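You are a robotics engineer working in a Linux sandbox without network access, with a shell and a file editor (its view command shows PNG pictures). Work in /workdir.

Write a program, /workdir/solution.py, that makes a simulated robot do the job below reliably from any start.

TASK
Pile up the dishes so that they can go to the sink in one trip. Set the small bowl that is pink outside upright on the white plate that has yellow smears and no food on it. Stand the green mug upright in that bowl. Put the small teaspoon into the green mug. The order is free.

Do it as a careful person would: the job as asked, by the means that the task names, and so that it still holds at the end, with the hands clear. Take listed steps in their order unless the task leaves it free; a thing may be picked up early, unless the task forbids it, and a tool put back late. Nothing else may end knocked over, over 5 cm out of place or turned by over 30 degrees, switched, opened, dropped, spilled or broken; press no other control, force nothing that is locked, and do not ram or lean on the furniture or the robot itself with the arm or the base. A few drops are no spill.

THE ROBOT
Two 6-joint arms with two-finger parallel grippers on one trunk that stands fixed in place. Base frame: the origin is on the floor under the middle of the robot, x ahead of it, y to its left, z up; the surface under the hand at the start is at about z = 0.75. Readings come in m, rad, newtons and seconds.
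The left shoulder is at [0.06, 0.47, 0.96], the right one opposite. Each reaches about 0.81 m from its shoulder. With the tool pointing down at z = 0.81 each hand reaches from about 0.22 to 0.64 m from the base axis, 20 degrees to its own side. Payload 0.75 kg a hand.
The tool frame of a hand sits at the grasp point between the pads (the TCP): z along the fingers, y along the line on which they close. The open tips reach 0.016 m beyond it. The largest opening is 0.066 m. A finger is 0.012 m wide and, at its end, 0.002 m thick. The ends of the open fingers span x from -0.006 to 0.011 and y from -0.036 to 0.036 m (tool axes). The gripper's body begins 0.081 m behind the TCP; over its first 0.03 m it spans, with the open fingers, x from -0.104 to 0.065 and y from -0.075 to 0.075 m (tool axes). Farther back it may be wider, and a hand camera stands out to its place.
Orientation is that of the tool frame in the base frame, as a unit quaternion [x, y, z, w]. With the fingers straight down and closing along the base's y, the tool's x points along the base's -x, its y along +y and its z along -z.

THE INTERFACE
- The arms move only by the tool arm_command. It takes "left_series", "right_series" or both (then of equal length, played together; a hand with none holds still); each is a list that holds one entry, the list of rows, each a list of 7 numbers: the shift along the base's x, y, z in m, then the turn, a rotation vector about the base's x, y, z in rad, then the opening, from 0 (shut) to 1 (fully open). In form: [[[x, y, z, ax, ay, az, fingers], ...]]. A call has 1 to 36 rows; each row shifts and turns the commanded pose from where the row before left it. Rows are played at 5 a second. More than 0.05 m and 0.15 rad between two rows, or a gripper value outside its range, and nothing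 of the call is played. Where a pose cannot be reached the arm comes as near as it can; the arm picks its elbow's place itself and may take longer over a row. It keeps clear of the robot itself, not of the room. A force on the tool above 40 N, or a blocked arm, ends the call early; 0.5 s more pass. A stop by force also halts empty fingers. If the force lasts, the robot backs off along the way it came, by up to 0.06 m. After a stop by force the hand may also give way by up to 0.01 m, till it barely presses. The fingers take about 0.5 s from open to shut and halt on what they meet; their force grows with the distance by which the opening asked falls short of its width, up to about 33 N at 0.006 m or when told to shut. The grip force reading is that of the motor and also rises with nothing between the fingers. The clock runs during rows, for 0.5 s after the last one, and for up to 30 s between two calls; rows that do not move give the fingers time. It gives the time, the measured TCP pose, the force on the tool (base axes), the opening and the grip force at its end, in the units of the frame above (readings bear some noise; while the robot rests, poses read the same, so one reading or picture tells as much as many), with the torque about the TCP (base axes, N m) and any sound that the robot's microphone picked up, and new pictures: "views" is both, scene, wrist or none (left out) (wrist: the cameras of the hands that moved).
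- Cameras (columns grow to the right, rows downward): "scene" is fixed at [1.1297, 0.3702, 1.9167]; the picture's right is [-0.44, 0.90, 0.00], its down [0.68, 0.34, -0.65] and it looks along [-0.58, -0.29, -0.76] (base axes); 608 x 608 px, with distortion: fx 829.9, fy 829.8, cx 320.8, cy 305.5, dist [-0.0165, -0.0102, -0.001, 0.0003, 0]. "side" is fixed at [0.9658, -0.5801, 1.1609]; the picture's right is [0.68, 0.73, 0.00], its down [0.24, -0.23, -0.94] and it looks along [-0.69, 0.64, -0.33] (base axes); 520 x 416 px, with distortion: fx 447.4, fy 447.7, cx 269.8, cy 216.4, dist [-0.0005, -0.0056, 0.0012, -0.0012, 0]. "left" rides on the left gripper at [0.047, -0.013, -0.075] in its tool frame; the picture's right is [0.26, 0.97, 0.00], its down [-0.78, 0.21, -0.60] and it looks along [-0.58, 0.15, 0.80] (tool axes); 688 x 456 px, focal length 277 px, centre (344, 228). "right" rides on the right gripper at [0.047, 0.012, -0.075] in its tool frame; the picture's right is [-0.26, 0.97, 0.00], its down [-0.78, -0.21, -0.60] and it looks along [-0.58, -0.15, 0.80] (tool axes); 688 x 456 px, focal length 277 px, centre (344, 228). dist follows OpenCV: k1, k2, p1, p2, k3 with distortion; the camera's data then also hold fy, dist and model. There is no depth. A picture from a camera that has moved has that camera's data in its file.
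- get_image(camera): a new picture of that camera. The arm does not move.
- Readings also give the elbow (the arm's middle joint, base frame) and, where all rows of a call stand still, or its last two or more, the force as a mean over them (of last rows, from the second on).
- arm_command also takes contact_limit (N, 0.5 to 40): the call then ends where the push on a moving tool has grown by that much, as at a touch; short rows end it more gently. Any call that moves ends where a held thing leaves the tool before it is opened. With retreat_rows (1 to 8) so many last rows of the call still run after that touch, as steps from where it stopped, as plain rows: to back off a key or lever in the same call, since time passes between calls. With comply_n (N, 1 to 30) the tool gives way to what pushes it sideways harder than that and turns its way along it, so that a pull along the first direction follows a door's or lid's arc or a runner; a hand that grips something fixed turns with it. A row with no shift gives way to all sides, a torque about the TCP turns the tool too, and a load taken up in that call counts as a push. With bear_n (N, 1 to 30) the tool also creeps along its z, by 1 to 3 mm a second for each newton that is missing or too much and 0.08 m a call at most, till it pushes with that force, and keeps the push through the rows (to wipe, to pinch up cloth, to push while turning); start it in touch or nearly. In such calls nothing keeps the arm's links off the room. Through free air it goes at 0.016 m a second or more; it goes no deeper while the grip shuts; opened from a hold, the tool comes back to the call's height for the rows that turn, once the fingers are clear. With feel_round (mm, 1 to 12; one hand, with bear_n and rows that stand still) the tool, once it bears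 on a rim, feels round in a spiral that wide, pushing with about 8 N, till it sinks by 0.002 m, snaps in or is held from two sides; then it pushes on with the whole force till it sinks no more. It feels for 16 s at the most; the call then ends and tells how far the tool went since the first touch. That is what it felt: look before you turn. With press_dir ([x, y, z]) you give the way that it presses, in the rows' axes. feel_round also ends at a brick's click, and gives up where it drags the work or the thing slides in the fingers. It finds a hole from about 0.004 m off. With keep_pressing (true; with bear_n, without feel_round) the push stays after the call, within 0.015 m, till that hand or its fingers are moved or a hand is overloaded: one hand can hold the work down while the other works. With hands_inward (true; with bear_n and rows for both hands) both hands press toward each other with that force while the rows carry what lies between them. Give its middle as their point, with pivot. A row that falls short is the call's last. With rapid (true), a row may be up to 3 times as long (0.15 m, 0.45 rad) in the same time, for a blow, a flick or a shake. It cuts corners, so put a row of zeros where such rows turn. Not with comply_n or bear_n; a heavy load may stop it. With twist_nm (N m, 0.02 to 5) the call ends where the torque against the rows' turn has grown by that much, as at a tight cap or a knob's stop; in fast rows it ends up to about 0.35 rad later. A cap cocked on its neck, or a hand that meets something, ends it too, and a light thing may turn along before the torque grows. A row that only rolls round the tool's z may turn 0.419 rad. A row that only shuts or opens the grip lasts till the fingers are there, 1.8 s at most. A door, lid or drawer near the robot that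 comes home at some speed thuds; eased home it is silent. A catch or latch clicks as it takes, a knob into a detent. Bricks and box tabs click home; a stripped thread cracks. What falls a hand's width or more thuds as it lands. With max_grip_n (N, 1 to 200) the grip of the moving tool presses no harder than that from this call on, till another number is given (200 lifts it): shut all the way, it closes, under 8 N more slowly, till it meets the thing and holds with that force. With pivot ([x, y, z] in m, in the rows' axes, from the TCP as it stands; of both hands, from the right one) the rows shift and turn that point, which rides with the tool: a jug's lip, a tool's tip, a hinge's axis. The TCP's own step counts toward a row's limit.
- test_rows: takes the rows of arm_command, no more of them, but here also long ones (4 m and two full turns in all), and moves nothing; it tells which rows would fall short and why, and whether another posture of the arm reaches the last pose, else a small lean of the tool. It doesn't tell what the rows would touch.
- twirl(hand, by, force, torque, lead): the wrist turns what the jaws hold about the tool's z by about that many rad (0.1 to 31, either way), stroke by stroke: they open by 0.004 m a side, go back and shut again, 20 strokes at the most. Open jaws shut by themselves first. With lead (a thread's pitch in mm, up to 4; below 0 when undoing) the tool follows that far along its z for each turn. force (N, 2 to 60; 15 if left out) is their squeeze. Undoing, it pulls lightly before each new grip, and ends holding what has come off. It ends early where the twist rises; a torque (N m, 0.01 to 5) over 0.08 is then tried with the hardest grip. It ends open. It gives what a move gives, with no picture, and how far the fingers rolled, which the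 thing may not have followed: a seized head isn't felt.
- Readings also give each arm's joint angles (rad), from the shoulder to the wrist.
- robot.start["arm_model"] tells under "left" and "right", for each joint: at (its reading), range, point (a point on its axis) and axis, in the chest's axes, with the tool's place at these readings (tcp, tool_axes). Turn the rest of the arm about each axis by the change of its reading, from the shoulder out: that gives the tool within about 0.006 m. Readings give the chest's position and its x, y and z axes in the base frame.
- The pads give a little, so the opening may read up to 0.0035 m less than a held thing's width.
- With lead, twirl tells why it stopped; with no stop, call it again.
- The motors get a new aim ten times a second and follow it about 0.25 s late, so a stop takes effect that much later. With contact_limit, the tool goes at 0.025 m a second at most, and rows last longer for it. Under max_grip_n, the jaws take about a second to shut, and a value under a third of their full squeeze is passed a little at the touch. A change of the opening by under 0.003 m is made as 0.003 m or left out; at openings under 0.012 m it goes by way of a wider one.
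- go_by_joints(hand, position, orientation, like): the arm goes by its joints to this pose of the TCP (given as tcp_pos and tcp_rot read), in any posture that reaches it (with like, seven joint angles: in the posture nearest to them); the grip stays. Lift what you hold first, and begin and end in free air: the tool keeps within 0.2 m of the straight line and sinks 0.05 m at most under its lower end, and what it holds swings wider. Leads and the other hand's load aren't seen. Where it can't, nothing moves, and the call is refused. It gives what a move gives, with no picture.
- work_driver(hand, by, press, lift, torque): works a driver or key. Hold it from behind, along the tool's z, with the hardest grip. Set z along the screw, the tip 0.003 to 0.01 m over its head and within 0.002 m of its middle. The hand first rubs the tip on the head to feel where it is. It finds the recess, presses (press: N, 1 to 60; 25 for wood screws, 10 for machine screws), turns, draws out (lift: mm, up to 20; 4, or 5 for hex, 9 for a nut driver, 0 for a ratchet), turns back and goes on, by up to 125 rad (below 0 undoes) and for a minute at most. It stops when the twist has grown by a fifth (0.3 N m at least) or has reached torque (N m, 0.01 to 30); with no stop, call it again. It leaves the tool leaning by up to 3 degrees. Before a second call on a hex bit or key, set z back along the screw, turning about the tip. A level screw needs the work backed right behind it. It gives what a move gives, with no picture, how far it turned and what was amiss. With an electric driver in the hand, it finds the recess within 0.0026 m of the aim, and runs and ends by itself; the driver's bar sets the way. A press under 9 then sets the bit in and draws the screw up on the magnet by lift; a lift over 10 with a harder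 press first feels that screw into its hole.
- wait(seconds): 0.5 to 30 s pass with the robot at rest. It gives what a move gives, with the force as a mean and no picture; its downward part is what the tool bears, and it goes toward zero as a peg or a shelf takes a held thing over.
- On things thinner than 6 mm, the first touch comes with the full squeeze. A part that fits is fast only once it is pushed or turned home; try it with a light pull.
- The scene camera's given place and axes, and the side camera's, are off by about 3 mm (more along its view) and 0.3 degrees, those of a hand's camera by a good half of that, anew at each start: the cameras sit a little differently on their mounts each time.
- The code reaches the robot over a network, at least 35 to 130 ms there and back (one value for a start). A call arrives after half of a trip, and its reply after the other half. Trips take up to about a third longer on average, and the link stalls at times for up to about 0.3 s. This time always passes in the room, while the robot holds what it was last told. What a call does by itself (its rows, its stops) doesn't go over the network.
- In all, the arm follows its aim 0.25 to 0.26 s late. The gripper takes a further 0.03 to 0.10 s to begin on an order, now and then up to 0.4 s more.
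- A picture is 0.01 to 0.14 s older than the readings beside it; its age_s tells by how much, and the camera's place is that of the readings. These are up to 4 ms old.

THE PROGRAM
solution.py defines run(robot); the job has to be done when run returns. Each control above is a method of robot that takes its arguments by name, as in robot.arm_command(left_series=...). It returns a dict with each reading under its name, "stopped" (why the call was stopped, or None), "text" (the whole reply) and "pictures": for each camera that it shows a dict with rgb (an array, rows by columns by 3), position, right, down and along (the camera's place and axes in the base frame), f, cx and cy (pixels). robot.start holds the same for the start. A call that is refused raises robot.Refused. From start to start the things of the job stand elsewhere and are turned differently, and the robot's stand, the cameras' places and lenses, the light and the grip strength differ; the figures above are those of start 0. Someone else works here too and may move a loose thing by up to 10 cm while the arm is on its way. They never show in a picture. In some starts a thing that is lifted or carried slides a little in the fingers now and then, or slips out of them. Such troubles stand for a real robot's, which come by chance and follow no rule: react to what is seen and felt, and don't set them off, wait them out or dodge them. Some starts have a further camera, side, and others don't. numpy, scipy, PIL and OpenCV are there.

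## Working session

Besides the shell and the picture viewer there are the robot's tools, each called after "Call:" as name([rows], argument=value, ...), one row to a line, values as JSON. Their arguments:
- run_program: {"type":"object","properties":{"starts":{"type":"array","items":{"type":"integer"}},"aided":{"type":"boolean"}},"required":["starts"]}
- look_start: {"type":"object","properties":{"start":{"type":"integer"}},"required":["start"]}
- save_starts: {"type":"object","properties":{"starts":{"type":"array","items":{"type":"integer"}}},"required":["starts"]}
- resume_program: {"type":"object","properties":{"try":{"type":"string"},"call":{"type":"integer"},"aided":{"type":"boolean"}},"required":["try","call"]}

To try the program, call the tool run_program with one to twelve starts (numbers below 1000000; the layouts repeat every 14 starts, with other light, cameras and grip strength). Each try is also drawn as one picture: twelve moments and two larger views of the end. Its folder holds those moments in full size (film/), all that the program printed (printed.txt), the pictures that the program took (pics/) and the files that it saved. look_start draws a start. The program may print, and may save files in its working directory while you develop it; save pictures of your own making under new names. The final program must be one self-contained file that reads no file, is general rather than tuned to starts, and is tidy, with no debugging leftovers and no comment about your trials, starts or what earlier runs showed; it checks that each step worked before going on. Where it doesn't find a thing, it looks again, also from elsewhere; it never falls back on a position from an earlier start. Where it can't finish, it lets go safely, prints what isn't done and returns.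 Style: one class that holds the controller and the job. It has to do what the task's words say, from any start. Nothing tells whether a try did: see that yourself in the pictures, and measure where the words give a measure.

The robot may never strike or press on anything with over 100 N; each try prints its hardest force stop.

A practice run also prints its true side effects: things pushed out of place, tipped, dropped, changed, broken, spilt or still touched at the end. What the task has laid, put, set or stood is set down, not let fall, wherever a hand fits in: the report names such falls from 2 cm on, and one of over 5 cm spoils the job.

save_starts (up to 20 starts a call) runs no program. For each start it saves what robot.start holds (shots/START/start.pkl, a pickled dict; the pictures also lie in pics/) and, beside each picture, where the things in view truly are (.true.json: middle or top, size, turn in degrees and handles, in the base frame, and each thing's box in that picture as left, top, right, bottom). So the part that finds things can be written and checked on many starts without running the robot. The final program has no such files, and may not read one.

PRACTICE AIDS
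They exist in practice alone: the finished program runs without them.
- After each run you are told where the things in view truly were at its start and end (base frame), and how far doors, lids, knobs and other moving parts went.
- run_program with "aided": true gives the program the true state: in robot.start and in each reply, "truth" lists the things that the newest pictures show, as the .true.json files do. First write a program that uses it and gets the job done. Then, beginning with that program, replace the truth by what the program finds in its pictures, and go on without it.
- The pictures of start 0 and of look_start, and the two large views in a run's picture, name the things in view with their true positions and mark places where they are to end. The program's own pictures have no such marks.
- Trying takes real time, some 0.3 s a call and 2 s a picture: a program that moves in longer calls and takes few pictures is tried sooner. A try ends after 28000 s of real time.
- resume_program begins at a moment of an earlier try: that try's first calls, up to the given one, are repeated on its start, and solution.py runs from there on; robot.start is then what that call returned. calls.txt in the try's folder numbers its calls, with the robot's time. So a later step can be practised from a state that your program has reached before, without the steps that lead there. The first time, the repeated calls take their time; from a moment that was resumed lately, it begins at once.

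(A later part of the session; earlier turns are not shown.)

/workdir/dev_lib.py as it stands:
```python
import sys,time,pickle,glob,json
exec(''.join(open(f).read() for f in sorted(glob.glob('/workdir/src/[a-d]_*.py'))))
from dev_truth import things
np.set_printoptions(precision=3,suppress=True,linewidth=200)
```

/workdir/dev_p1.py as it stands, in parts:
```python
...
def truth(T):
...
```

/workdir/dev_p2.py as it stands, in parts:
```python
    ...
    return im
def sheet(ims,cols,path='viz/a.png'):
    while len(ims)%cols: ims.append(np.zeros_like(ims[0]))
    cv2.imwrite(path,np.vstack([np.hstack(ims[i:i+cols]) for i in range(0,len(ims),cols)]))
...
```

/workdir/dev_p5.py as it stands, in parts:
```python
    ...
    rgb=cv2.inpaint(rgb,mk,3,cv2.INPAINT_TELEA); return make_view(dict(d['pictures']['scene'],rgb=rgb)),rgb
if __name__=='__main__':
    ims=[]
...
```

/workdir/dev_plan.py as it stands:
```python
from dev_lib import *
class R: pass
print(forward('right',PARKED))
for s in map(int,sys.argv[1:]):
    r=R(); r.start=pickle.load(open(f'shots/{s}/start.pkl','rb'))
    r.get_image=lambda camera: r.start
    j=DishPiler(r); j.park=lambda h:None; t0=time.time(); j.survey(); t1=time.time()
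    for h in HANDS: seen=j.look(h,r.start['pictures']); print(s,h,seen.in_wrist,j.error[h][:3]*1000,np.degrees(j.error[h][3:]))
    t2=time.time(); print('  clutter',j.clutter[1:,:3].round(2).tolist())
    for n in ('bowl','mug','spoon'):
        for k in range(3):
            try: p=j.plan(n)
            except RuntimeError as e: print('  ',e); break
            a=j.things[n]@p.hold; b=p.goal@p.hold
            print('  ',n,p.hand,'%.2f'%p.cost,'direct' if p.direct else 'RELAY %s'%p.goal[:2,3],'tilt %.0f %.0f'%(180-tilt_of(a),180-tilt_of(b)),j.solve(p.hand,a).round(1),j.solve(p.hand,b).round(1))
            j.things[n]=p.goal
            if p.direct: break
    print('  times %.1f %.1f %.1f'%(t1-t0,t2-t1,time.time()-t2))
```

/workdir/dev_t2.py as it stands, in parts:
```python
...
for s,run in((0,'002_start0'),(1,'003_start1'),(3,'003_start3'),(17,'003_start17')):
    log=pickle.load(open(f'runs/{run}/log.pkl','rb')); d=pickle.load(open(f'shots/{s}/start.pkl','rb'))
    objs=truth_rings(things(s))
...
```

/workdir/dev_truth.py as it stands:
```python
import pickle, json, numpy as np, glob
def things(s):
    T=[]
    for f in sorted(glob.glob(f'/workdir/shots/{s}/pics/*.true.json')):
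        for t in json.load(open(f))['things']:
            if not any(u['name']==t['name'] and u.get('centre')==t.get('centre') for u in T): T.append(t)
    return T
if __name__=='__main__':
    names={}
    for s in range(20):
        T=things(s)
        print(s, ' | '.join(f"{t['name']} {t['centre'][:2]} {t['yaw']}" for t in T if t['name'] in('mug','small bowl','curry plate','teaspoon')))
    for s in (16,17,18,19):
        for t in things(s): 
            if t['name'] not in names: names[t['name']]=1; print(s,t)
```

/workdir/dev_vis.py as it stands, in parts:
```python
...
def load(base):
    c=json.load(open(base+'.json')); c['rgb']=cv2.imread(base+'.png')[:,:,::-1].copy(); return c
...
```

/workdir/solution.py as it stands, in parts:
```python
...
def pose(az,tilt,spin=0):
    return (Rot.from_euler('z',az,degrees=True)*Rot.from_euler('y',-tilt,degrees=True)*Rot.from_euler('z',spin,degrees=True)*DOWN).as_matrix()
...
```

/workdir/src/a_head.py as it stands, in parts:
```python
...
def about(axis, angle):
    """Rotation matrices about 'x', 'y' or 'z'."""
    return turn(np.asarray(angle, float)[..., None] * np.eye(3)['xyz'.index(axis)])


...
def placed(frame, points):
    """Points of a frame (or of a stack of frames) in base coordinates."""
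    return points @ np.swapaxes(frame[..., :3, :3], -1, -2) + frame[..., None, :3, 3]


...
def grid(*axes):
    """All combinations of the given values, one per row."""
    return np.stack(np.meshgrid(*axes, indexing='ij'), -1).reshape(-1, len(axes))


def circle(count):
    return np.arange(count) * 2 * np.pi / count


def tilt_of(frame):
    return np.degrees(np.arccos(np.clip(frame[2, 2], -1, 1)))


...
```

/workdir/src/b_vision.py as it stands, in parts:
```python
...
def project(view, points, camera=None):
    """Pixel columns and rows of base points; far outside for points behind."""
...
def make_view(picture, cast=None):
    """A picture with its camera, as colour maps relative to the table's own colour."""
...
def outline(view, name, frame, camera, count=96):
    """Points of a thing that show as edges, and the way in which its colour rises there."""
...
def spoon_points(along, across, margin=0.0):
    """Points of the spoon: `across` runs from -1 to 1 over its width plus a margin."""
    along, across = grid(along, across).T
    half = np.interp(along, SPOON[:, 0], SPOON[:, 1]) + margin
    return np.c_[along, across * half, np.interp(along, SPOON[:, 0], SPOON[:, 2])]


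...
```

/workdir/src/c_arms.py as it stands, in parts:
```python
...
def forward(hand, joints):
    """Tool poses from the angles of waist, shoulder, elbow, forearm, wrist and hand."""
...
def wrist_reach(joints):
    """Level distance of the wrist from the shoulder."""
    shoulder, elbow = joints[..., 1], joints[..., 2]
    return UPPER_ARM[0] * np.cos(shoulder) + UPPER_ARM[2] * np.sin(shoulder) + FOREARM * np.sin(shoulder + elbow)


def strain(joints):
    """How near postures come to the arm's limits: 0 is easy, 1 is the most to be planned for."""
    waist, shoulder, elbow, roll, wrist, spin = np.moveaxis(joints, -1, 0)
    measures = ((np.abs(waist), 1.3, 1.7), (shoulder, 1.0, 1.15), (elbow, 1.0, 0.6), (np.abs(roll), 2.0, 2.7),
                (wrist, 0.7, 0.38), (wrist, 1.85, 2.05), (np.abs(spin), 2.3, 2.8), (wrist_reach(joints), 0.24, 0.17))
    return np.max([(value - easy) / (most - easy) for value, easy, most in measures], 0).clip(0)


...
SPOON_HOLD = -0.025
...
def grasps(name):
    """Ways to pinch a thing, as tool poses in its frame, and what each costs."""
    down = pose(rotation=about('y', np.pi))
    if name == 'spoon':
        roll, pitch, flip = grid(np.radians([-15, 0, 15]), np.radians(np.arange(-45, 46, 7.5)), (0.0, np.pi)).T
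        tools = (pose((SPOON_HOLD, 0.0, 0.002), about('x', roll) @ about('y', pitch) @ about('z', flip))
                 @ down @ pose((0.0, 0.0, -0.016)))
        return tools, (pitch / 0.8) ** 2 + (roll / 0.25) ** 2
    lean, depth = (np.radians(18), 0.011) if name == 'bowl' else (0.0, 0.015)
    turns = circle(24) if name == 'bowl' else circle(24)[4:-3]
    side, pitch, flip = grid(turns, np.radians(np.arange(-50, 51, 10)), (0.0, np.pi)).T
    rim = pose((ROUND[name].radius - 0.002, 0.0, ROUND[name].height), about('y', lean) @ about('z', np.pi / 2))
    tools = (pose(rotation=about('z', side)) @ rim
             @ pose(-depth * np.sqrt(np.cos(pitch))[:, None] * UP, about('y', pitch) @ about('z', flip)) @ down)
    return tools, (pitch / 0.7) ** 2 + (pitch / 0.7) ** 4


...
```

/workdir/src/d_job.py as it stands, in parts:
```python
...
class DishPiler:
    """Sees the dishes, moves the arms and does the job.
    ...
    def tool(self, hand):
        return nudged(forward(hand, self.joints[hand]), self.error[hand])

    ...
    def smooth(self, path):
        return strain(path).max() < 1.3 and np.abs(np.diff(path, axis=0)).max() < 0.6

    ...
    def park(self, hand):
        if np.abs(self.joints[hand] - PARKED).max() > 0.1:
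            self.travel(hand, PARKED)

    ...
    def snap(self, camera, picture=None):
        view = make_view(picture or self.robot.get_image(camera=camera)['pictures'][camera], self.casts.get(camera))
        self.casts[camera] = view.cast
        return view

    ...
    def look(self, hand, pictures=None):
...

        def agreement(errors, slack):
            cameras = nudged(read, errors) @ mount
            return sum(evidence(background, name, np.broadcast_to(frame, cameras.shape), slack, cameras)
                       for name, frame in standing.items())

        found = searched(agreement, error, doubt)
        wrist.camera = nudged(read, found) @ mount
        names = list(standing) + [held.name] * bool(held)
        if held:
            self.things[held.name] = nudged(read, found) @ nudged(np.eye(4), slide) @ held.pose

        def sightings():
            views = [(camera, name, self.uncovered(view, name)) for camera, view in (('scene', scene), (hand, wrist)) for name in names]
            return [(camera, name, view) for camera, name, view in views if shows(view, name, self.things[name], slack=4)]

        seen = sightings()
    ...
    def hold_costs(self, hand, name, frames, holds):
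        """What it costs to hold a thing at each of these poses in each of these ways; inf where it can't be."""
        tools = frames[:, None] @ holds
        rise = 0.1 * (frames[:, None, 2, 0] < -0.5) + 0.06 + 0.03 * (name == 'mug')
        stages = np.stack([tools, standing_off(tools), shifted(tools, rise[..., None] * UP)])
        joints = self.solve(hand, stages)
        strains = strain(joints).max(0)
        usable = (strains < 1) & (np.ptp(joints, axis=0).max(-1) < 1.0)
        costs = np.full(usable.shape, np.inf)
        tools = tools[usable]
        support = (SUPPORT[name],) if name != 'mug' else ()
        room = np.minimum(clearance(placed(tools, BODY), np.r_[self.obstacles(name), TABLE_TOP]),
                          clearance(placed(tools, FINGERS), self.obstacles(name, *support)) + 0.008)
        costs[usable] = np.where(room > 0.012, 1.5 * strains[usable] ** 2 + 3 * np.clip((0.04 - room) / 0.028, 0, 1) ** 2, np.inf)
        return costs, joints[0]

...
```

```bash
cd /workdir; sed -i 's/names = list(standing) + \[held.name\] \* bool(held)/names = list(standing) + ([held.name] if held else [])/' src/d_job.py; python dev_plan.py 0 1 2 3 4 5 6 7 8 9 10 11 12 13
```

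```text
[[-1.     0.     0.002  0.25 ]
 [ 0.     1.     0.    -0.47 ]
 [-0.002  0.    -1.     1.098]
 [ 0.     0.     0.     1.   ]]
0 left {'mug', 'plate', 'bowl'} [-3.104 -0.41  -0.315] [-0.537  0.387  1.14 ]
0 right {'mug', 'plate', 'bowl'} [-0.762  9.316 -0.946] [-0.396 -3.257  2.231]
  clutter [[0.68, -0.35, 0.1], [0.3, -0.6, 0.1], [0.53, 0.4, 0.05], [0.67, 0.36, 0.05], [0.67, -0.34, 0.05], [0.47, -0.48, 0.1]]
   bowl left 0.05 direct tilt 18 18 [-0.9  0.5  1.9  0.5  0.8 -0.1] [-1.3  0.6  1.6  0.3  0.8  0.6]
   mug left 1.92 direct tilt 30 30 [-0.9  0.9  1.1  0.5  0.9 -1.1] [-1.2  0.6  1.5  0.6  0.8 -1.3]
   no hand can bring the spoon to the mug
  times 1.8 1.0 1.7
1 left {'plate', 'bowl'} [ 4.446 -1.985 -3.943] [ 1.289 -2.339  1.445]
1 right {'mug', 'plate', 'bowl'} [ 1.404  3.416 -7.763] [-2.259 -2.063  5.019]
  clutter [[0.67, -0.44, 0.1], [0.53, 0.3, 0.05], [0.47, -0.57, 0.1]]
   bowl right 0.10 direct tilt 18 18 [ 1.3  0.9  1.1 -0.2  0.9 -0.9] [ 1.1  0.3  2.1 -0.4  0.7 -0.1]
   mug right 3.14 direct tilt 40 40 [ 0.6  0.9  1.   0.6  0.7 -0.8] [ 0.6  0.2  2.2  1.1  0.8 -2. ]
   spoon right 0.27 direct tilt 15 57 [ 0.5  1.   1.  -0.2  1.1  1.2] [0.5 0.6 1.6 0.9 1.6 0.8]
  times 1.6 0.9 0.3
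2 left {'mug', 'plate', 'bowl'} [-0.572 -1.752  6.477] [-0.604 -0.392 -2.261]
2 right {'plate', 'bowl'} [ 6.136  3.871 -5.643] [-1.265 -4.045  4.605]
  clutter [[0.63, -0.45, 0.1], [0.49, 0.3, 0.05], [0.63, 0.26, 0.05], [0.79, 0.15, 0.05], [0.41, -0.58, 0.1]]
   bowl right 0.02 direct tilt 18 18 [ 1.2  0.8  1.1 -0.3  1.1 -0.2] [ 1.2  0.3  2.2 -0.4  0.7  0.2]
   mug right 2.05 direct tilt 30 30 [ 0.8  0.9  1.   0.5  0.8 -0.8] [ 0.6  0.1  2.3  0.9  0.7 -1.8]
   spoon right 5.93 RELAY [0.32 0.1 ] tilt 38 38 [ 0.6  1.1  0.9 -0.2  0.6  0.4] [ 1.3  1.   1.1 -0.6  0.7  1.2]
   spoon left 1.41 direct tilt 30 78 [-0.7  0.8  1.5 -0.5  1.1  2.2] [-1.4  0.9  1.3  2.   0.7  0.9]
  times 1.5 0.9 1.4
3 left {'mug', 'plate', 'bowl'} [ 9.359  0.475 -0.834] [ 0.92  -1.155 -4.617]
3 right {'plate'} [ 5.992  1.525 -2.431] [ 1.195 -1.051  0.408]
  clutter [[0.69, -0.4, 0.1], [0.54, 0.35, 0.05], [0.68, 0.31, 0.05], [0.53, -0.55, 0.1]]
   bowl left 0.27 direct tilt 21 21 [-0.6  0.2  2.3 -0.6  0.7 -0.1] [-1.   0.9  1.  -0.2  0.9 -1.5]
   mug left 3.06 direct tilt 40 40 [-0.7  0.6  1.7  0.9  0.7 -1.7] [-1.1  0.9  1.1  0.4  0.6 -0.7]
   spoon right 4.16 RELAY [0.32 0.1 ] tilt 30 30 [ 0.5  1.1  0.9 -0.3  0.7  0.6] [ 1.2  1.   1.1 -0.3  0.7  0.6]
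   spoon left 1.23 direct tilt 8 64 [-0.8  0.6  1.7 -0.2  0.8  1.6] [-1.3  1.   1.   1.3  0.7  1.4]
  times 1.4 0.7 1.1
4 left {'mug', 'plate'} [-2.978 -7.685  5.904] [ 0.948 -1.146 -0.646]
4 right {'plate', 'bowl'} [-3.305 -9.393  0.291] [-1.198  2.068  0.364]
  clutter []
   bowl left 0.01 direct tilt 18 18 [-0.9  0.5  1.8  0.4  0.9 -0.4] [-1.2  0.9  1.1  0.3  1.2 -0.1]
   mug left 1.44 direct tilt 20 20 [-0.6  0.8  1.1 -0.2  0.9  0.6] [-1.   0.6  1.5 -0.3  0.8  0.7]
   spoon right 4.26 RELAY [ 0.48 -0.22] tilt 22 22 [ 0.7  1.1  0.9 -0.3  0.9  0.8] [ 0.7  0.7  1.6 -0.6  0.7  1.6]
   spoon right 0.41 direct tilt 15 57 [ 0.4  0.9  1.2  0.2  1.2 -2.3] [ 1.3  0.8  1.3 -1.1  1.3 -1.1]
  times 1.5 0.8 1.0
5 left {'mug', 'plate'} [ 3.88  -0.892  0.916] [ 1.972 -0.045 -0.419]
5 right {'plate', 'bowl'} [ 2.512 -5.176 -2.41 ] [-2.541 -2.096 -0.258]
  clutter [[0.29, -0.66, 0.1], [0.67, -0.41, 0.1], [0.53, 0.34, 0.05], [0.46, -0.54, 0.1]]
   bowl left 0.13 direct tilt 18 18 [-0.9  0.4  2.1  0.5  0.7 -0.2] [-1.2  0.9  1.   0.2  1.   0.8]
   mug left 2.11 direct tilt 30 30 [-0.7  0.5  1.7 -0.7  0.7  1.5] [-1.   0.9  1.  -0.4  0.8  0.7]
   spoon right 0.79 direct tilt 23 49 [ 0.6  1.   0.9 -0.2  0.9  0.6] [0.5 0.6 1.6 1.  1.2 1.1]
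  times 1.5 0.8 0.3
6 left {'mug', 'plate', 'bowl'} [ 0.779 -0.697  0.748] [ 2.781 -0.206 -2.6  ]
6 right {'mug', 'plate', 'bowl'} [-8.753 -1.161  3.269] [1.376 1.451 0.159]
  clutter [[0.67, -0.31, 0.1], [0.67, 0.41, 0.05], [0.53, 0.44, 0.05]]
   bowl left 0.02 direct tilt 18 18 [-0.3  0.4  2.1 -0.5  0.8  0.5] [-0.9  0.8  1.2 -0.4  1.1  0.3]
   mug left 2.70 direct tilt 30 30 [-0.5  1.   0.9 -0.4  0.8  0.7] [-1.   0.5  1.7 -0.7  0.8  1.6]
   spoon right 5.31 RELAY [ 0.48 -0.18] tilt 27 27 [ 0.7  1.1  0.8 -0.   0.7 -0.6] [ 0.5  0.7  1.6  0.6  0.7 -2.1]
   spoon right 0.36 direct tilt 15 57 [ 0.8  0.9  1.2 -0.3  1.1  2. ] [0.8 0.6 1.6 1.2 1.  1.1]
  times 1.5 0.8 1.4
7 left {'mug', 'plate', 'bowl'} [ 6.826 -3.235  2.816] [ 3.249 -1.863 -0.796]
7 right {'plate'} [-2.319  3.166 -0.154] [ 1.901  1.397 -0.443]
  clutter [[0.53, 0.34, 0.05]]
   bowl left 0.07 direct tilt 18 18 [-0.6  0.3  2.2 -0.6  0.7  0.4] [-1.   0.9  1.  -0.4  1.  -0.3]
   mug left 1.48 direct tilt 20 20 [-0.6  0.7  1.4 -0.4  0.8  0.8] [-1.2  0.8  1.1 -0.3  1.   0.8]
   spoon right 1.45 direct tilt 21 58 [ 0.7  0.9  1.2 -0.4  0.8  1.7] [0.6 0.6 1.7 0.9 1.5 0.7]
  times 1.6 0.9 0.3
8 left {'mug', 'plate', 'bowl'} [-0.065  4.095 -0.92 ] [ 2.021 -2.004  0.363]
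8 right {'mug', 'plate'} [ 2.036  0.037 -0.474] [-0.856 -2.288  2.488]
  clutter [[0.68, -0.5, 0.1], [0.53, 0.25, 0.05], [0.44, -0.64, 0.1]]
   bowl right 0.12 direct tilt 18 18 [ 1.3  0.9  1.  -0.2  0.9 -0.9] [ 1.   0.3  2.2 -0.4  0.7  0.1]
   mug right 5.08 direct tilt 50 50 [ 0.6  1.   0.9 -0.7  0.6 -2.2] [ 1.1  0.2  2.3 -1.2  0.9 -0.8]
   spoon right 4.90 RELAY [ 0.52 -0.3 ] tilt 21 21 [ 0.3  1.   1.  -0.3  1.   0.4] [ 0.4  0.9  1.2 -0.3  1.3  1.3]
   spoon right 0.39 direct tilt 15 57 [ 0.2  0.9  1.2  0.3  1.2 -2.2] [ 1.1  0.5  1.9 -0.9  1.4 -0.8]
  times 1.6 0.8 1.7
9 left {'bowl'} [-0.053 -1.182 -2.643] [-0.711 -0.21   0.109]
9 right {'plate'} [ 4.014 -3.531 -0.277] [-2.376 -2.804  0.799]
  clutter [[0.68, -0.46, 0.1], [0.53, 0.29, 0.05], [0.84, 0.14, 0.05], [0.67, 0.25, 0.05]]
   bowl left 0.71 direct tilt 27 27 [-0.5  0.3  2.3 -0.8  0.7 -0.3] [-1.2  1.   0.9 -0.3  0.9 -1.8]
   mug right 3.12 direct tilt 40 40 [0.6 1.  1.  0.7 0.8 2. ] [0.5 0.2 2.3 1.2 0.8 1. ]
   spoon right 0.37 direct tilt 15 57 [ 0.3  0.8  1.3  0.3  0.9 -1. ] [ 1.2  0.2  2.3 -1.4  0.9 -0.7]
  times 1.6 0.8 0.4
10 left {'plate', 'bowl'} [-3.468 -8.273 -0.607] [-1.528 -1.841 -2.637]
10 right {'mug', 'plate', 'bowl'} [ 0.45  -4.492  2.762] [-2.843  3.837 -0.635]
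  clutter [[0.67, -0.61, 0.1], [0.52, 0.14, 0.05]]
   bowl right 0.01 direct tilt 18 18 [ 0.9  0.7  1.5  0.4  1.  -0.4] [ 0.2  0.3  2.2  0.5  0.8 -0.8]
   mug right 0.98 direct tilt 0 0 [0.5 0.6 1.5 0.  1.  1.5] [ 0.5 -0.   2.4  0.   0.7  1.6]
   spoon right 0.41 direct tilt 15 57 [ 0.2  1.   0.9  0.3  1.1 -1.6] [ 0.9  0.4  2.  -0.7  1.5 -0.5]
  times 1.6 0.8 0.3
11 left {'mug', 'plate', 'bowl'} [ 2.096 -3.651  3.421] [-1.273  1.179  4.046]
11 right {'mug', 'plate', 'bowl'} [-2.341 -3.994  3.373] [ 1.526  1.791 -1.569]
  clutter [[0.68, -0.36, 0.1], [0.3, -0.61, 0.1], [0.76, -0.54, 0.1], [0.68, -0.23, 0.05], [0.46, -0.51, 0.1], [0.49, -0.66, 0.1]]
   bowl left 0.02 direct tilt 18 18 [-0.5  0.5  1.8 -0.4  0.7 -0.1] [-1.   0.8  1.2 -0.3  1.  -0.6]
   mug left 3.27 direct tilt 40 40 [-0.6  1.   0.9  0.6  0.7  2.3] [-1.3  0.7  1.3  0.8  0.8  1.7]
   spoon right 0.32 direct tilt 15 57 [ 0.6  0.8  1.3  0.1  0.8 -0.4] [ 1.3  0.8  1.4 -0.9  1.6 -0.8]
  times 1.6 0.8 0.3
12 left {'mug', 'bowl'} [-2.827 15.477  5.693] [-2.072  2.127  2.271]
12 right {'mug', 'plate', 'bowl'} [-5.996  5.816 -0.011] [ 1.401 -0.701  0.619]
  clutter [[0.67, -0.4, 0.1], [0.53, 0.36, 0.05], [0.5, -0.52, 0.1]]
   bowl left 0.08 direct tilt 18 18 [-1.   0.5  1.8  0.5  0.8  0. ] [-1.3  0.8  1.3  0.3  0.9  0.6]
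   mug right 1.65 direct tilt 20 20 [ 0.8  0.9  1.   0.2  1.  -0.5] [ 1.   0.3  1.9  0.4  0.7 -1.1]
   spoon right 3.37 direct tilt 33 43 [ 0.7  1.1  0.8 -0.4  0.8  1.3] [0.8 0.4 1.9 1.  0.9 1.2]
  times 1.6 0.8 0.3
13 left {'mug', 'plate', 'bowl'} [ -1.252 -12.862   3.25 ] [-1.757 -0.778  2.598]
13 right {'plate', 'bowl'} [ 2.187 -8.681 -1.881] [-3.541 -1.536  0.021]
  clutter [[0.67, -0.41, 0.1], [0.67, 0.3, 0.05], [0.53, 0.34, 0.05], [0.83, 0.19, 0.05]]
   bowl left 0.05 direct tilt 18 18 [-1.   0.4  2.1  0.5  0.8 -0.3] [-1.3  0.9  1.   0.3  1.2  0.2]
   mug left 1.77 direct tilt 20 20 [-0.6  0.9  1.   0.2  1.  -0.6] [-1.1  0.7  1.2  0.2  0.9 -0.6]
   spoon right 3.76 RELAY [ 0.48 -0.22] tilt 23 22 [ 0.5  1.1  0.8 -0.1  0.9  0.5] [ 0.6  0.7  1.6 -0.4  0.7  1.5]
   spoon right 0.41 direct tilt 15 57 [ 0.4  0.9  1.2  0.3  1.3 -2.3] [ 1.3  0.7  1.4 -0.9  1.4 -1. ]
  times 1.7 0.8 1.3
```

```bash
cd /workdir; python - <<'E'
s=open('src/c_arms.py').read()
s=s.replace("""    measures = ((np.abs(waist), 1.3, 1.7), (shoulder, 1.0, 1.15), (elbow, 1.0, 0.6), (np.abs(roll), 2.0, 2.7),
                (wrist, 0.7, 0.38), (wrist, 1.85, 2.05), (np.abs(spin), 2.3, 2.8), (wrist_reach(joints), 0.24, 0.17))""",
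"""    measures = ((np.abs(waist), 1.3, 1.7), (shoulder, 1.05, 1.18), (elbow, 0.85, 0.5), (np.abs(roll), 2.0, 2.7),
                (wrist, 0.6, 0.28), (wrist, 1.85, 2.05), (np.abs(spin), 2.3, 2.8), (wrist_reach(joints), 0.24, 0.17))""")
s=s.replace("""        roll, pitch, flip = grid(np.radians([-15, 0, 15]), np.radians(np.arange(-45, 46, 7.5)), (0.0, np.pi)).T
        tools = (pose((SPOON_HOLD, 0.0, 0.002), about('x', roll) @ about('y', pitch) @ about('z', flip))
                 @ down @ pose((0.0, 0.0, -0.016)))
        return tools, (pitch / 0.8) ** 2 + (roll / 0.25) ** 2""",
"""        along, roll, pitch, flip = grid((SPOON_HOLD, 0.005), np.radians([-24, -12, 0, 12, 24]),
                                        np.radians(np.arange(-45, 46, 9)), (0.0, np.pi)).T
        tools = (pose(along[:, None] * (1, 0, 0) + 0.002 * UP, about('x', roll) @ about('y', pitch) @ about('z', flip))
                 @ down @ pose((0.0, 0.0, -0.016)))
        return tools, (pitch / 0.8) ** 2 + (roll / 0.25) ** 2""")
open('src/c_arms.py','w').write(s)
s=open('src/d_job.py').read()
s=s.replace("""        usable = (strains < 1) & (np.ptp(joints, axis=0).max(-1) < 1.0)
""","""        usable = (strains < 1) & (np.ptp(joints, axis=0).max(-1) < 1.0)
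        if name == 'spoon':
            usable &= (frames[:, None, 2, 0] > -0.5) | (placed(holds, 0.016 * UP[None])[:, 0, 0] < SPOON_HOLD + 0.001)
""")
s=s.replace("strain(path).max() < 1.3","strain(path).max() < 1.25")
open('src/d_job.py','w').write(s)
E
cat > src/z_dev.py <<'E'


# ---- dev tail
import copy as _copy, pickle as _pickle, traceback as _tb, time as _time
np.set_printoptions(precision=3, suppress=True, linewidth=200)
_NM = {'curry plate': 'plate', 'small bowl': 'bowl', 'mug': 'mug', 'teaspoon': 'spoon'}


class _Spy:
    def __init__(s, robot):
        s.r = robot; s.start = robot.start; s.Refused = robot.Refused; s.n = 0; s.log = []; s.truth = {}; s.last = robot.start
        s.keep('start', {}, robot.start)

    def keep(s, name, kw, rep):
        small = {k: v for k, v in rep.items() if k != 'pictures'}
        small['pictures'] = {c: {k: v for k, v in p.items() if k != 'rgb'} for c, p in (rep.get('pictures') or {}).items()}
        s.log.append((s.n, name, kw, small)); s.last = rep
        T = rep.get('truth')
        if isinstance(T, dict): T = T.get('things')
        for t in T or []:
            if t['name'] in _NM and not (t['name'] == 'mug' and abs(t['yaw'] - 110) < 0.2 and t['centre'][0] > 0.6): s.truth[_NM[t['name']]] = t
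        if rep.get('stopped'): print(s.n, 'STOPPED', rep['stopped'])

    def __getattr__(s, name):
        def call(**kw):
            s.n += 1
            rep = getattr(s.r, name)(**kw); s.keep(name, kw, rep); return rep
        return call


class _Dev(DishPiler):
    snaps = []

    def state(self):
        return _copy.deepcopy({k: v for k, v in vars(self).items() if k != 'robot'})

    def show(self, tag):
        out = []
        for n, f in self.things.items():
            t = self.robot.truth.get(n)
            held = self.held and self.held.name == n
            if held or t is None or True:
                s = '%s%s (%.3f %.3f %.3f t%.0f)' % (n[0], '*' if held else '', *f[:3, 3], tilt_of(f))
                if t:
                    c = placed(f, np.array([{'plate': (0, 0, .014), 'bowl': (0, 0, .031), 'mug': (.019, 0, .0475), 'spoon': (0, 0, .007)}[n]]))[0]
                    s += '[%.0f %.0f %.0f T%d]' % (*(1000 * (c - t['centre'])), t['tilt'])
                out.append(s)
        print(self.robot.n, '%.0fs' % self.robot.last['clock'], tag, ' '.join(out))

    def look(self, hand, pictures=None):
        before, n = self.state(), self.robot.n
        seen = super().look(hand, pictures)
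        self.snaps.append(('look', hand, n, before, self.state(), dict(self.robot.truth)))
        self.show('look %s S:%s W:%s e%s r%s g%.4f' % (hand[0], ''.join(sorted(x[0] for x in seen.in_scene)), ''.join(sorted(x[0] for x in seen.in_wrist)),
                  np.round(self.error[hand][:3] * 1000).astype(int).tolist(), np.round(np.degrees(self.error[hand][3:]), 1).tolist(), self.gap[hand]))
        return seen

    def survey(self):
        for hand in HANDS:
            self.park(hand)
        before, n = self.state(), self.robot.n
        out = super().survey()
        self.snaps.append(('survey', None, n, before, self.state(), dict(self.robot.truth)))
        self.show('SURVEY')
        return out

    def plan(self, name):
        p = super().plan(name)
        print('PLAN', name, p.hand, '%.2f' % p.cost, 'direct' if p.direct else 'relay', 'tilt %.0f %.0f' % (180 - tilt_of(self.things[name] @ p.hold), 180 - tilt_of(p.goal @ p.hold)))
        return p

    def land(self, hand, expected):
        n = self.robot.n
        out = super().land(hand, expected)
        print(self.robot.n, 'land', np.round([1000 * (e[3][hand + '_tcp_pos'][2] + self.error[hand][2] - expected) for e in self.robot.log if e[0] >= n], 1))
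        return out

    def settle(self, hand, goal, tolerance=0.002):
        n = self.robot.n; e0 = np.linalg.norm(goal[:3, 3] - self.tool(hand)[:3, 3])
        super().settle(hand, goal, tolerance)
        self.snaps.append(('settle', e0, self.robot.n - n, np.linalg.norm(goal[:3, 3] - self.tool(hand)[:3, 3]), tolerance))


def run(robot):
    spy = _Spy(robot); t0 = _time.time()
    try:
        _Dev(spy).run()
    except Exception:
        print(_tb.format_exc()[-900:])
    print('END calls', spy.n, 'clock', spy.last['clock'], 'cpu %.0f' % _time.process_time())
    _pickle.dump((spy.log, _Dev.snaps), open('log.pkl', 'wb'))
E
cat > build.sh <<'E'
#!/bin/sh
cd /workdir
if [ "$1" = final ]; then cat src/[a-d]_*.py > solution.py; else cat src/[a-d]_*.py src/z_dev.py > solution.py; fi
python -c "import ast;ast.parse(open('solution.py').read())" && wc -l solution.py
E
chmod +x build.sh; ./build.sh; python dev_plan.py 0 2 8 | grep -v "{"
```

```text
1219 solution.py
[[-1.     0.     0.002  0.25 ]
 [ 0.     1.     0.    -0.47 ]
 [-0.002  0.    -1.     1.098]
 [ 0.     0.     0.     1.   ]]
  clutter [[0.68, -0.35, 0.1], [0.3, -0.6, 0.1], [0.53, 0.4, 0.05], [0.67, 0.36, 0.05], [0.67, -0.34, 0.05], [0.47, -0.48, 0.1]]
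   bowl left 0.03 direct tilt 18 18 [-0.8  0.4  2.   0.5  0.6  0.1] [-1.3  0.6  1.6  0.3  0.8  0.6]
   mug left 1.59 direct tilt 20 20 [-0.8  0.9  0.9  0.2  1.  -0.6] [-1.2  0.6  1.4  0.3  0.8 -0.8]
   spoon right 6.17 RELAY [0.52 0.02] tilt 29 29 [ 0.5  1.2  0.6  0.1  0.9 -0.5] [ 0.7  1.1  0.9  0.3  0.8 -1. ]
   spoon left 0.65 direct tilt 27 45 [-0.6  1.   0.9 -0.5  1.   1.2] [-1.3  0.6  1.6  1.   0.6  1.7]
  times 1.7 0.9 3.9
  clutter [[0.63, -0.45, 0.1], [0.49, 0.3, 0.05], [0.63, 0.26, 0.05], [0.79, 0.15, 0.05], [0.41, -0.58, 0.1]]
   bowl right 0.02 direct tilt 18 18 [ 1.2  0.7  1.3 -0.2  0.9 -0.4] [ 1.1  0.2  2.3 -0.4  0.6 -0. ]
   mug right 1.96 direct tilt 30 30 [0.8 0.9 1.  0.5 1.  2. ] [0.6 0.1 2.3 0.9 0.7 1.3]
   spoon right 3.78 RELAY [0.32 0.02] tilt 27 27 [ 0.6  1.1  0.8 -0.1  0.8  0.3] [ 1.2  1.   0.9 -0.4  1.4  2. ]
   spoon right 0.36 direct tilt 18 54 [ 0.9  1.   1.   0.4  1.2 -1.8] [ 1.2  0.3  2.  -0.9  1.3 -0.8]
  times 1.3 0.8 3.3
  clutter [[0.68, -0.5, 0.1], [0.53, 0.25, 0.05], [0.44, -0.64, 0.1]]
   bowl right 0.06 direct tilt 18 18 [1.1 0.9 1.  0.3 1.  0.8] [0.4 0.2 2.2 0.6 0.6 0. ]
   mug right 4.38 direct tilt 40 40 [ 0.6  1.1  0.7  0.4  0.8 -0.5] [ 0.4  0.2  2.3  1.   0.9 -2.2]
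   spoon right 4.06 RELAY [ 0.32 -0.02] tilt 18 18 [ 0.2  0.8  1.4 -0.1  0.7  0.3] [ 1.2  0.8  1.3 -0.3  1.   1.7]
   spoon right 0.40 direct tilt 18 54 [ 0.9  1.   1.1  0.3  1.3 -2.1] [ 1.1  0.4  1.9 -0.8  1.4 -0.8]
  times 1.5 0.8 3.7
```

Call:
run_program(starts=[10], aided=true)

```text
start 10: the program crashed; ended at 10 s after 3 calls; force stops 0; side effects: none; picture: runs/006_start10/film.png
truly, at the start (base frame, m): small bowl middle [0.278, -0.033, 0.781], turned 32.0 degrees; curry plate middle [0.342, -0.304, 0.764], turned 53.0 degrees; mug middle [0.524, -0.231, 0.797], turned -90.0 degrees; teaspoon middle [0.616, -0.245, 0.757], turned 98.0 degrees; tumbler middle [0.53, 0.145, 0.796], turned -90.0 degrees; toothpick holder middle [0.279, -0.511, 0.764], turned -46.0 degrees
truly, at the end (base frame, m): small bowl middle [0.278, -0.033, 0.781], turned 32.0 degrees; curry plate middle [0.342, -0.304, 0.764], turned 53.0 degrees; mug middle [0.524, -0.231, 0.797], turned -90.0 degrees; teaspoon middle [0.616, -0.245, 0.757], turned 98.0 degrees; toothpick holder middle [0.279, -0.511, 0.764], turned -46.0 degrees; holder cap middle [0.255, -0.534, 0.764], turned -49.0 degrees; jug lid middle [0.482, -0.752, 0.97], turned 28.0 degrees; water jug middle [0.46, -0.764, 0.859], turned 28.0 degrees
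0 0s look l S:bmp W:bp e[-3, -8, -1] r[-1.5, -1.8, -2.6] g0.0661 m (0.519 -0.218 0.750 t0)[14 13 1 T0] b (0.272 -0.036 0.750 t0)[-6 -3 -0 T0] p (0.335 -0.308 0.750 t0)[-7 -4 0 T0]
0 0s look r S:bmp W:bmp e[0, -5, 3] r[-2.8, 3.8, -0.6] g0.0661 m (0.518 -0.218 0.750 t0)[-6 -6 0 T0] b (0.272 -0.036 0.750 t0)[-6 -3 -0 T0] p (0.335 -0.308 0.750 t0)[-7 -4 0 T0]
Traceback (most recent call last):
  File "solution.py", line 1215, in run
    _Dev(spy).run()
    ~~~~~~~~~~~~~^^
  File "solution.py", line 1118, in run
    self.survey()
    ~~~~~~~~~~~^^
  File "solution.py", line 1192, in survey
    self.show('SURVEY')
    ~~~~~~~~~^^^^^^^^^^
  File "solution.py", line 1176, in show
    print(self.robot.n, '%.0fs' % self.robot.last['clock'], tag, ' '.join(out))
                                  ~~~~~~~~~~~~~~~^^^^^^^^^
KeyError: 'clock'

Traceback (most recent call last):
  File "solution.py", line 1218, in run
    print('END calls', spy.n, 'clock', spy.last['clock'], 'cpu %.0f' % _time.process_time())
                                       ~~~~~~~~^^^^^^^^^
KeyError: 'clock'
```

```bash
cd /workdir; wc -l src/*; sed -i 's/s.log.append((s.n, name, kw, small)); s.last = rep/s.log.append((s.n, name, kw, small)); s.last = rep if "clock" in rep else s.last/' src/z_dev.py; ./build.sh; grep -n "^def \|^class " src/b_vision.py | cut -c1-60 | tr '\n' ' '
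```

```text
  113 src/a_head.py
  371 src/b_vision.py
  163 src/c_arms.py
  481 src/d_job.py
   91 src/z_dev.py
 1219 total
1219 solution.py
4:def project(view, points, camera=None): 19:def pixel_index(view, pixels): 26:def disc(radius): 30:def make_view(picture, cast=None): 70:def behind(view, things, margin=2): 78:def edge_votes(view, colour, slack): 95:def rim_points(name, count): 99:def outward(pixels): 105:def wall_points(name, count): 113:def evidence(view, name, frames, slack, camera=None, cou 143:def outline(view, name, frame, camera, count=96): 165:def edge_offsets(view, colour, pixels, normals, reach): 177:def fit_outlines(sightings, start, information, reaches= 208:def peaks(frames, scores, least, distance, most=6): 218:def best_poses(view, name, frames, step): 226:def refined(view, name, frame, freedom): 234:def plate_marks(view, frame): 247:def silhouette(view, name, frame, margin=0): 259:def handle_evidence(view, frame): 267:def spoon_points(along, across, margin=0.0): 274:def spoon_evidence(view, frames, grain, slack=0, head_on 307:def find_spoon(view, area): 327:def searched(score, start, covariance): 339:def exposure(view, name, frame, camera=None): 345:def shows(view, name, frame, camera=None, slack=3): 350:def on_level(area, step, height=TABLE): 354:def around(frame, reach): 358:def find_round(view, name, area, height=TABLE): 364:def find_jugs(view): 
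```

Call:
run_program(starts=[10], aided=true)

```text
start 10: the program ran to its end; ended at 72 s after 68 calls; force stops 0; side effects: shelf mug is still touched; picture: runs/007_start10/film.png
truly, at the start (base frame, m): small bowl middle [0.278, -0.033, 0.781], turned 32.0 degrees; curry plate middle [0.342, -0.304, 0.764], turned 53.0 degrees; mug middle [0.524, -0.231, 0.797], turned -90.0 degrees; teaspoon middle [0.616, -0.245, 0.757], turned 98.0 degrees; tumbler middle [0.53, 0.145, 0.796], turned -90.0 degrees; toothpick holder middle [0.279, -0.511, 0.764], turned -46.0 degrees
truly, at the end (base frame, m): small bowl middle [0.344, -0.303, 0.786], turned 15.0 degrees; curry plate middle [0.337, -0.297, 0.764], turned 59.0 degrees; mug middle [0.525, -0.23, 0.834], turned -85.0 degrees; teaspoon middle [0.616, -0.245, 0.757], turned 98.0 degrees; toothpick holder middle [0.279, -0.511, 0.764], turned -46.0 degrees; tumbler middle [0.53, 0.145, 0.796], turned -90.0 degrees; chicken scrap middle [0.63, -0.582, 0.765], turned -117.0 degrees; mug middle [0.665, 0.125, 0.797], turned 110.0 degrees; holder cap middle [0.255, -0.534, 0.764], turned -49.0 degrees; salt shaker middle [0.86, -0.1, 0.794], turned -90.0 degrees; chicken bone middle [0.645, -0.589, 0.766], turned -142.0 degrees; flatbread piece middle [0.665, -0.592, 0.758]; chicken scrap middle [0.672, -0.595, 0.765], turned -105.0 degrees; chicken scrap middle [0.651, -0.609, 0.767], turned -70.0 degrees; tumbler middle [0.835, 0.0, 0.796], turned -90.0 degrees; bread plate middle [0.675, -0.605, 0.764], turned -80.0 degrees
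]
26 30s look r S:bmp W:b e[4, -16, -1] r[-3.1, 0.1, -2.1] g0.0104 m (0.519 -0.218 0.750 t0)[-5 -6 1 T0] b* (0.334 -0.081 0.786 t0)[-7 -3 1 T0] p (0.335 -0.308 0.750 t0)[-7 -4 0 T0] s (0.611 -0.248 0.750 t0)[-5 -3 0 T0]
29 35s look r S:bmp W:bmp e[0, -17, 2] r[-2.4, 1.6, -1.8] g0.0104 m (0.518 -0.218 0.750 t0)[-6 -6 1 T0] b* (0.330 -0.306 0.803 t1)[-7 -5 1 T1] p (0.335 -0.308 0.750 t0)[-7 -4 0 T0] s (0.611 -0.248 0.750 t0)[-5 -3 0 T0]
33 37s look r S:bmp W:bmp e[1, -16, 2] r[-2.6, 1.6, -1.9] g0.0104 m (0.518 -0.218 0.750 t0)[-6 -6 0 T0] b* (0.336 -0.308 0.799 t0)[-7 -4 2 T1] p (0.335 -0.308 0.750 t0)[-7 -4 0 T0] s (0.611 -0.248 0.750 t0)[-5 -3 0 T0]
36 39s look r S:bmp W:bmp e[1, -17, 2] r[-2.6, 1.6, -1.9] g0.0104 m (0.518 -0.218 0.750 t0)[-6 -6 0 T0] b* (0.335 -0.308 0.778 t0)[-8 -4 1 T1] p (0.335 -0.308 0.750 t0)[-7 -4 0 T0] s (0.611 -0.248 0.750 t0)[-5 -3 0 T0]
47 land [ 11.9   8.3   3.7   0.6  -1.3  -2.7  -4.9  -8.1 -11.5 -15.3 -18.7]
51 56s SURVEY m (0.519 -0.218 0.750 t0)[-5 -6 1 T0] b (0.339 -0.307 0.758 t0)[-5 -4 3 T0] p (0.330 -0.301 0.750 t0)[-7 -4 0 T0] s (0.610 -0.248 0.750 t0)[-6 -3 0 T0]
PLAN mug right 0.99 direct tilt 0 0
54 60s look r S:mp W:bp e[-2, -12, -4] r[-2.2, 4.7, -1.8] g0.0423 m (0.518 -0.218 0.750 t0)[-6 -6 1 T0] b (0.339 -0.305 0.758 t0)[-5 -2 3 T0] p (0.330 -0.301 0.750 t0)[-7 -4 0 T0] s (0.610 -0.248 0.750 t0)[-6 -3 0 T0]
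59 63s look r S:mp W:bp e[-1, -11, -5] r[-2.3, 5.3, -1.9] g0.0423 m (0.518 -0.218 0.750 t0)[-6 -6 1 T0] b (0.339 -0.305 0.758 t0)[-5 -2 3 T0] p (0.330 -0.301 0.750 t0)[-7 -4 0 T0] s (0.610 -0.248 0.750 t0)[-6 -3 0 T0]
63 67s look r S:bmp W:bp e[-2, -11, -4] r[-2.4, 5.8, -2.1] g0.0423 m (0.517 -0.217 0.750 t0)[-7 -5 1 T0] b (0.339 -0.306 0.758 t0)[-5 -3 3 T0] p (0.330 -0.300 0.750 t0)[-7 -3 0 T0] s (0.610 -0.248 0.750 t0)[-6 -3 0 T0]
68 72s look r S:bmp W:bp e[-1, -13, -5] r[-1.9, 5.6, -2.4] g0.0034 m* (0.529 -0.233 0.791 t11)[-1 -14 6 T1] b (0.339 -0.305 0.758 t0)[-5 -2 3 T0] p (0.330 -0.301 0.750 t0)[-7 -4 0 T0] s (0.610 -0.248 0.750 t0)[-6 -3 0 T0]
Traceback (most recent call last):
  File "solution.py", line 1215, in run
    _Dev(spy).run()
    ~~~~~~~~~~~~~^^
  File "solution.py", line 1122, in run
    self.pick(name, plan)
    ~~~~~~~~~^^^^^^^^^^^^
  File "solution.py", line 1052, in pick
    self.check_hold()
    ~~~~~~~~~~~~~~~^^
  File "solution.py", line 1064, in check_hold
    raise RuntimeError(f'the {name} is not in the hand')
RuntimeError: the mug is not in the hand

END calls 68 clock 71.5 cpu 9
```

```bash
cd /workdir; ls runs/007_start10/pics | tr '\n' ' ' | cut -c1-700; cat > dev_view.py <<'E'
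from dev_lib import *
from PIL import Image
import copy
class Run:
    def __init__(s,tag):
        s.dir=glob.glob(f'/workdir/runs/{tag}*')[0]; s.log,s.snaps=pickle.load(open(s.dir+'/log.pkl','rb'))
        s.files={}; 
        nums={c:sorted(glob.glob(f'{s.dir}/pics/*_{c}.png')) for c in ('scene','left','right','side')}
        for n,name,kw,rep in s.log:
            for c in rep['pictures']: s.files[n,c]=nums[c].pop(0)
        s.looks=[x for x in s.snaps if x[0] in('look','survey')]
    def pic(s,n,c):
        rep=[e for e in s.log if e[0]==n][0][3]
        return dict(rep['pictures'][c],rgb=np.array(Image.open(s.files[n,c]).convert('RGB')))
    def pics(s,snap):
        kind,hand,n=snap[:3]
        if n==0: return {c:s.pic(0,c) for c in ('scene','left','right')}
        out={}
        for (k,c) in sorted(s.files):
            if k>n and k<=n+2 and c not in out: out[c]=s.pic(k,c)
        return out
    def find(s,n): return min(s.looks,key=lambda x:abs(x[2]+(2 if x[0]=='look' else 1)-n))
    def job(s,state):
        j=DishPiler.__new__(DishPiler); vars(j).update(copy.deepcopy(state)); j.park=lambda h:None; return j
def draw(v,rgb,things,camera=None,scale=1):
    camera=v.camera if camera is None else camera
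    im=cv2.resize(np.ascontiguousarray(rgb[:,:,::-1]),None,fx=scale,fy=scale,interpolation=cv2.INTER_CUBIC)
    for n,f in things.items():
        if n=='spoon': P=spoon_points(SPOON[:,0],(-1,1))
        else:
            P=outline(v,n,f,camera,40)[0]
            if n=='mug': P=np.r_[P,np.insert(HANDLE,1,0.0,axis=1)]
        for u in project(v,placed(f,P),camera):
            if abs(u).max()<3000: cv2.circle(im,tuple(int(round(a)) for a in (u+0.5)*scale-0.5),1,(255,255,0),-1)
    return im
def panel(R,snap,state=None,gain=1.0):
    kind,hand,n,before,after,truth=snap; st=state or after; P=R.pics(snap); j=R.job(st)
    v=make_view(P['scene']); im=draw(v,P['scene']['rgb'],j.things,scale=1.5)
    c=project(v,(j.tool(hand)[:3,3] if hand else j.things.get('plate',pose((0.4,0,0.8)))[:3,3]+(0.08,0,0.03))[None])[0]*1.5
    a=cv2.getRectSubPix(im,(342,342),(float(c[0]),float(c[1])))
    if hand:
        w=make_view(P[hand]); cam=j.tool(hand)@np.linalg.inv(forward(hand,j.joints[hand]))@w.camera
        b=draw(w,P[hand]['rgb'],j.things,cam,0.75)
    else: b=cv2.resize(P['scene']['rgb'][133:,:,::-1],(516,342))
    out=np.hstack([a,b]); out=np.clip(out*gain,0,255).astype(np.uint8); cv2.putText(out,str(n+(2 if hand else 1)),(4,18),0,0.6,(0,255,255),2); return out
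def sheet(ims,cols,path='viz/a.png'):
    while len(ims)%cols: ims.append(np.zeros_like(ims[0]))
    cv2.imwrite(path,np.vstack([np.hstack(ims[i:i+cols]) for i in range(0,len(ims),cols)]))
if __name__=='__main__':
    R=Run(sys.argv[1]); sheet([panel(R,R.find(int(n)),gain=1.25) for n in sys.argv[2:]],2)
E
head -12 runs/007_start10/printed.txt | cut -c1-150; python dev_view.py 007 20 36 59 63 68 51
```

```text
000_left.json 000_left.png 000_right.json 000_right.png 000_scene.json 000_scene.png 000_side.json 000_side.png 004_scene.json 004_scene.png 007_scene.json 007_scene.png 008_right.json 008_right.png 010_scene.json 010_scene.png 011_right.json 011_right.png 013_scene.json 013_scene.png 014_right.json 014_right.png 017_scene.json 017_scene.png 018_right.json 018_right.png 022_scene.json 022_scene.png 023_right.json 023_right.png 027_scene.json 027_scene.png 028_right.json 028_right.png 030_scene.json 030_scene.png 031_right.json 031_right.png 034_scene.json 034_scene.png 035_right.json 035_right.png 037_scene.json 037_scene.png 038_right.json 038_right.png 056_scene.json 056_scene.png 058_scen
0 0s look l S:bmp W:bp e[-3, -8, -1] r[-1.5, -1.8, -2.6] g0.0661 m (0.519 -0.218 0.750 t0)[14 13 1 T0] b (0.272 -0.036 0.750 t0)[-6 -3 -0 T0] p (0.335
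0 0s look r S:bmp W:bmp e[0, -5, 3] r[-2.8, 3.8, -0.6] g0.0661 m (0.518 -0.218 0.750 t0)[-6 -6 0 T0] b (0.272 -0.036 0.750 t0)[-6 -3 -0 T0] p (0.335 -
3 9s SURVEY m (0.519 -0.218 0.750 t0)[-5 -6 1 T0] b (0.272 -0.037 0.750 t0)[-6 -4 0 T0] p (0.335 -0.308 0.750 t0)[-7 -4 0 T0] s (0.611 -0.248 0.750 t0
PLAN bowl right 0.01 direct tilt 18 18
6 14s look r S:bmp W:b e[-2, -11, 1] r[-2.8, 3.0, 0.5] g0.0501 m (0.519 -0.218 0.750 t0)[-5 -6 1 T0] b (0.272 -0.036 0.750 t0)[-6 -3 0 T0] p (0.335 -0
9 16s look r S:bmp W:b e[-5, -10, -1] r[-1.8, 2.5, 0.2] g0.0501 m (0.519 -0.218 0.750 t0)[-5 -6 1 T0] b (0.318 -0.070 0.750 t0)[-9 -1 0 T0] p (0.335 -
PLAN bowl right 0.01 direct tilt 18 18
12 19s look r S:bmp W:bmp e[3, -16, 0] r[-3.1, 0.4, -2.2] g0.0501 m (0.518 -0.218 0.750 t0)[-6 -6 1 T0] b (0.331 -0.080 0.750 t0)[-7 -3 -0 T0] p (0.33
16 22s look r S:bmp W:b e[3, -16, -1] r[-3.0, 0.4, -2.2] g0.0501 m (0.518 -0.218 0.750 t0)[-6 -6 1 T0] b (0.331 -0.080 0.750 t0)[-7 -3 -0 T0] p (0.335
21 26s look r S:bmp W:b e[4, -16, -1] r[-3.0, 0.2, -2.1] g0.0501 m (0.518 -0.218 0.750 t0)[-6 -6 1 T0] b (0.331 -0.080 0.750 t0)[-7 -3 -0 T0] p (0.335
26 30s look r S:bmp W:b e[4, -16, -1] r[-3.1, 0.1, -2.1] g0.0104 m (0.519 -0.218 0.750 t0)[-5 -6 1 T0] b* (0.334 -0.081 0.786 t0)[-7 -3 1 T0] p (0.335
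29 35s look r S:bmp W:bmp e[0, -17, 2] r[-2.4, 1.6, -1.8] g0.0104 m (0.518 -0.218 0.750 t0)[-6 -6 1 T0] b* (0.330 -0.306 0.803 t1)[-7 -5 1 T1] p (0.33
```

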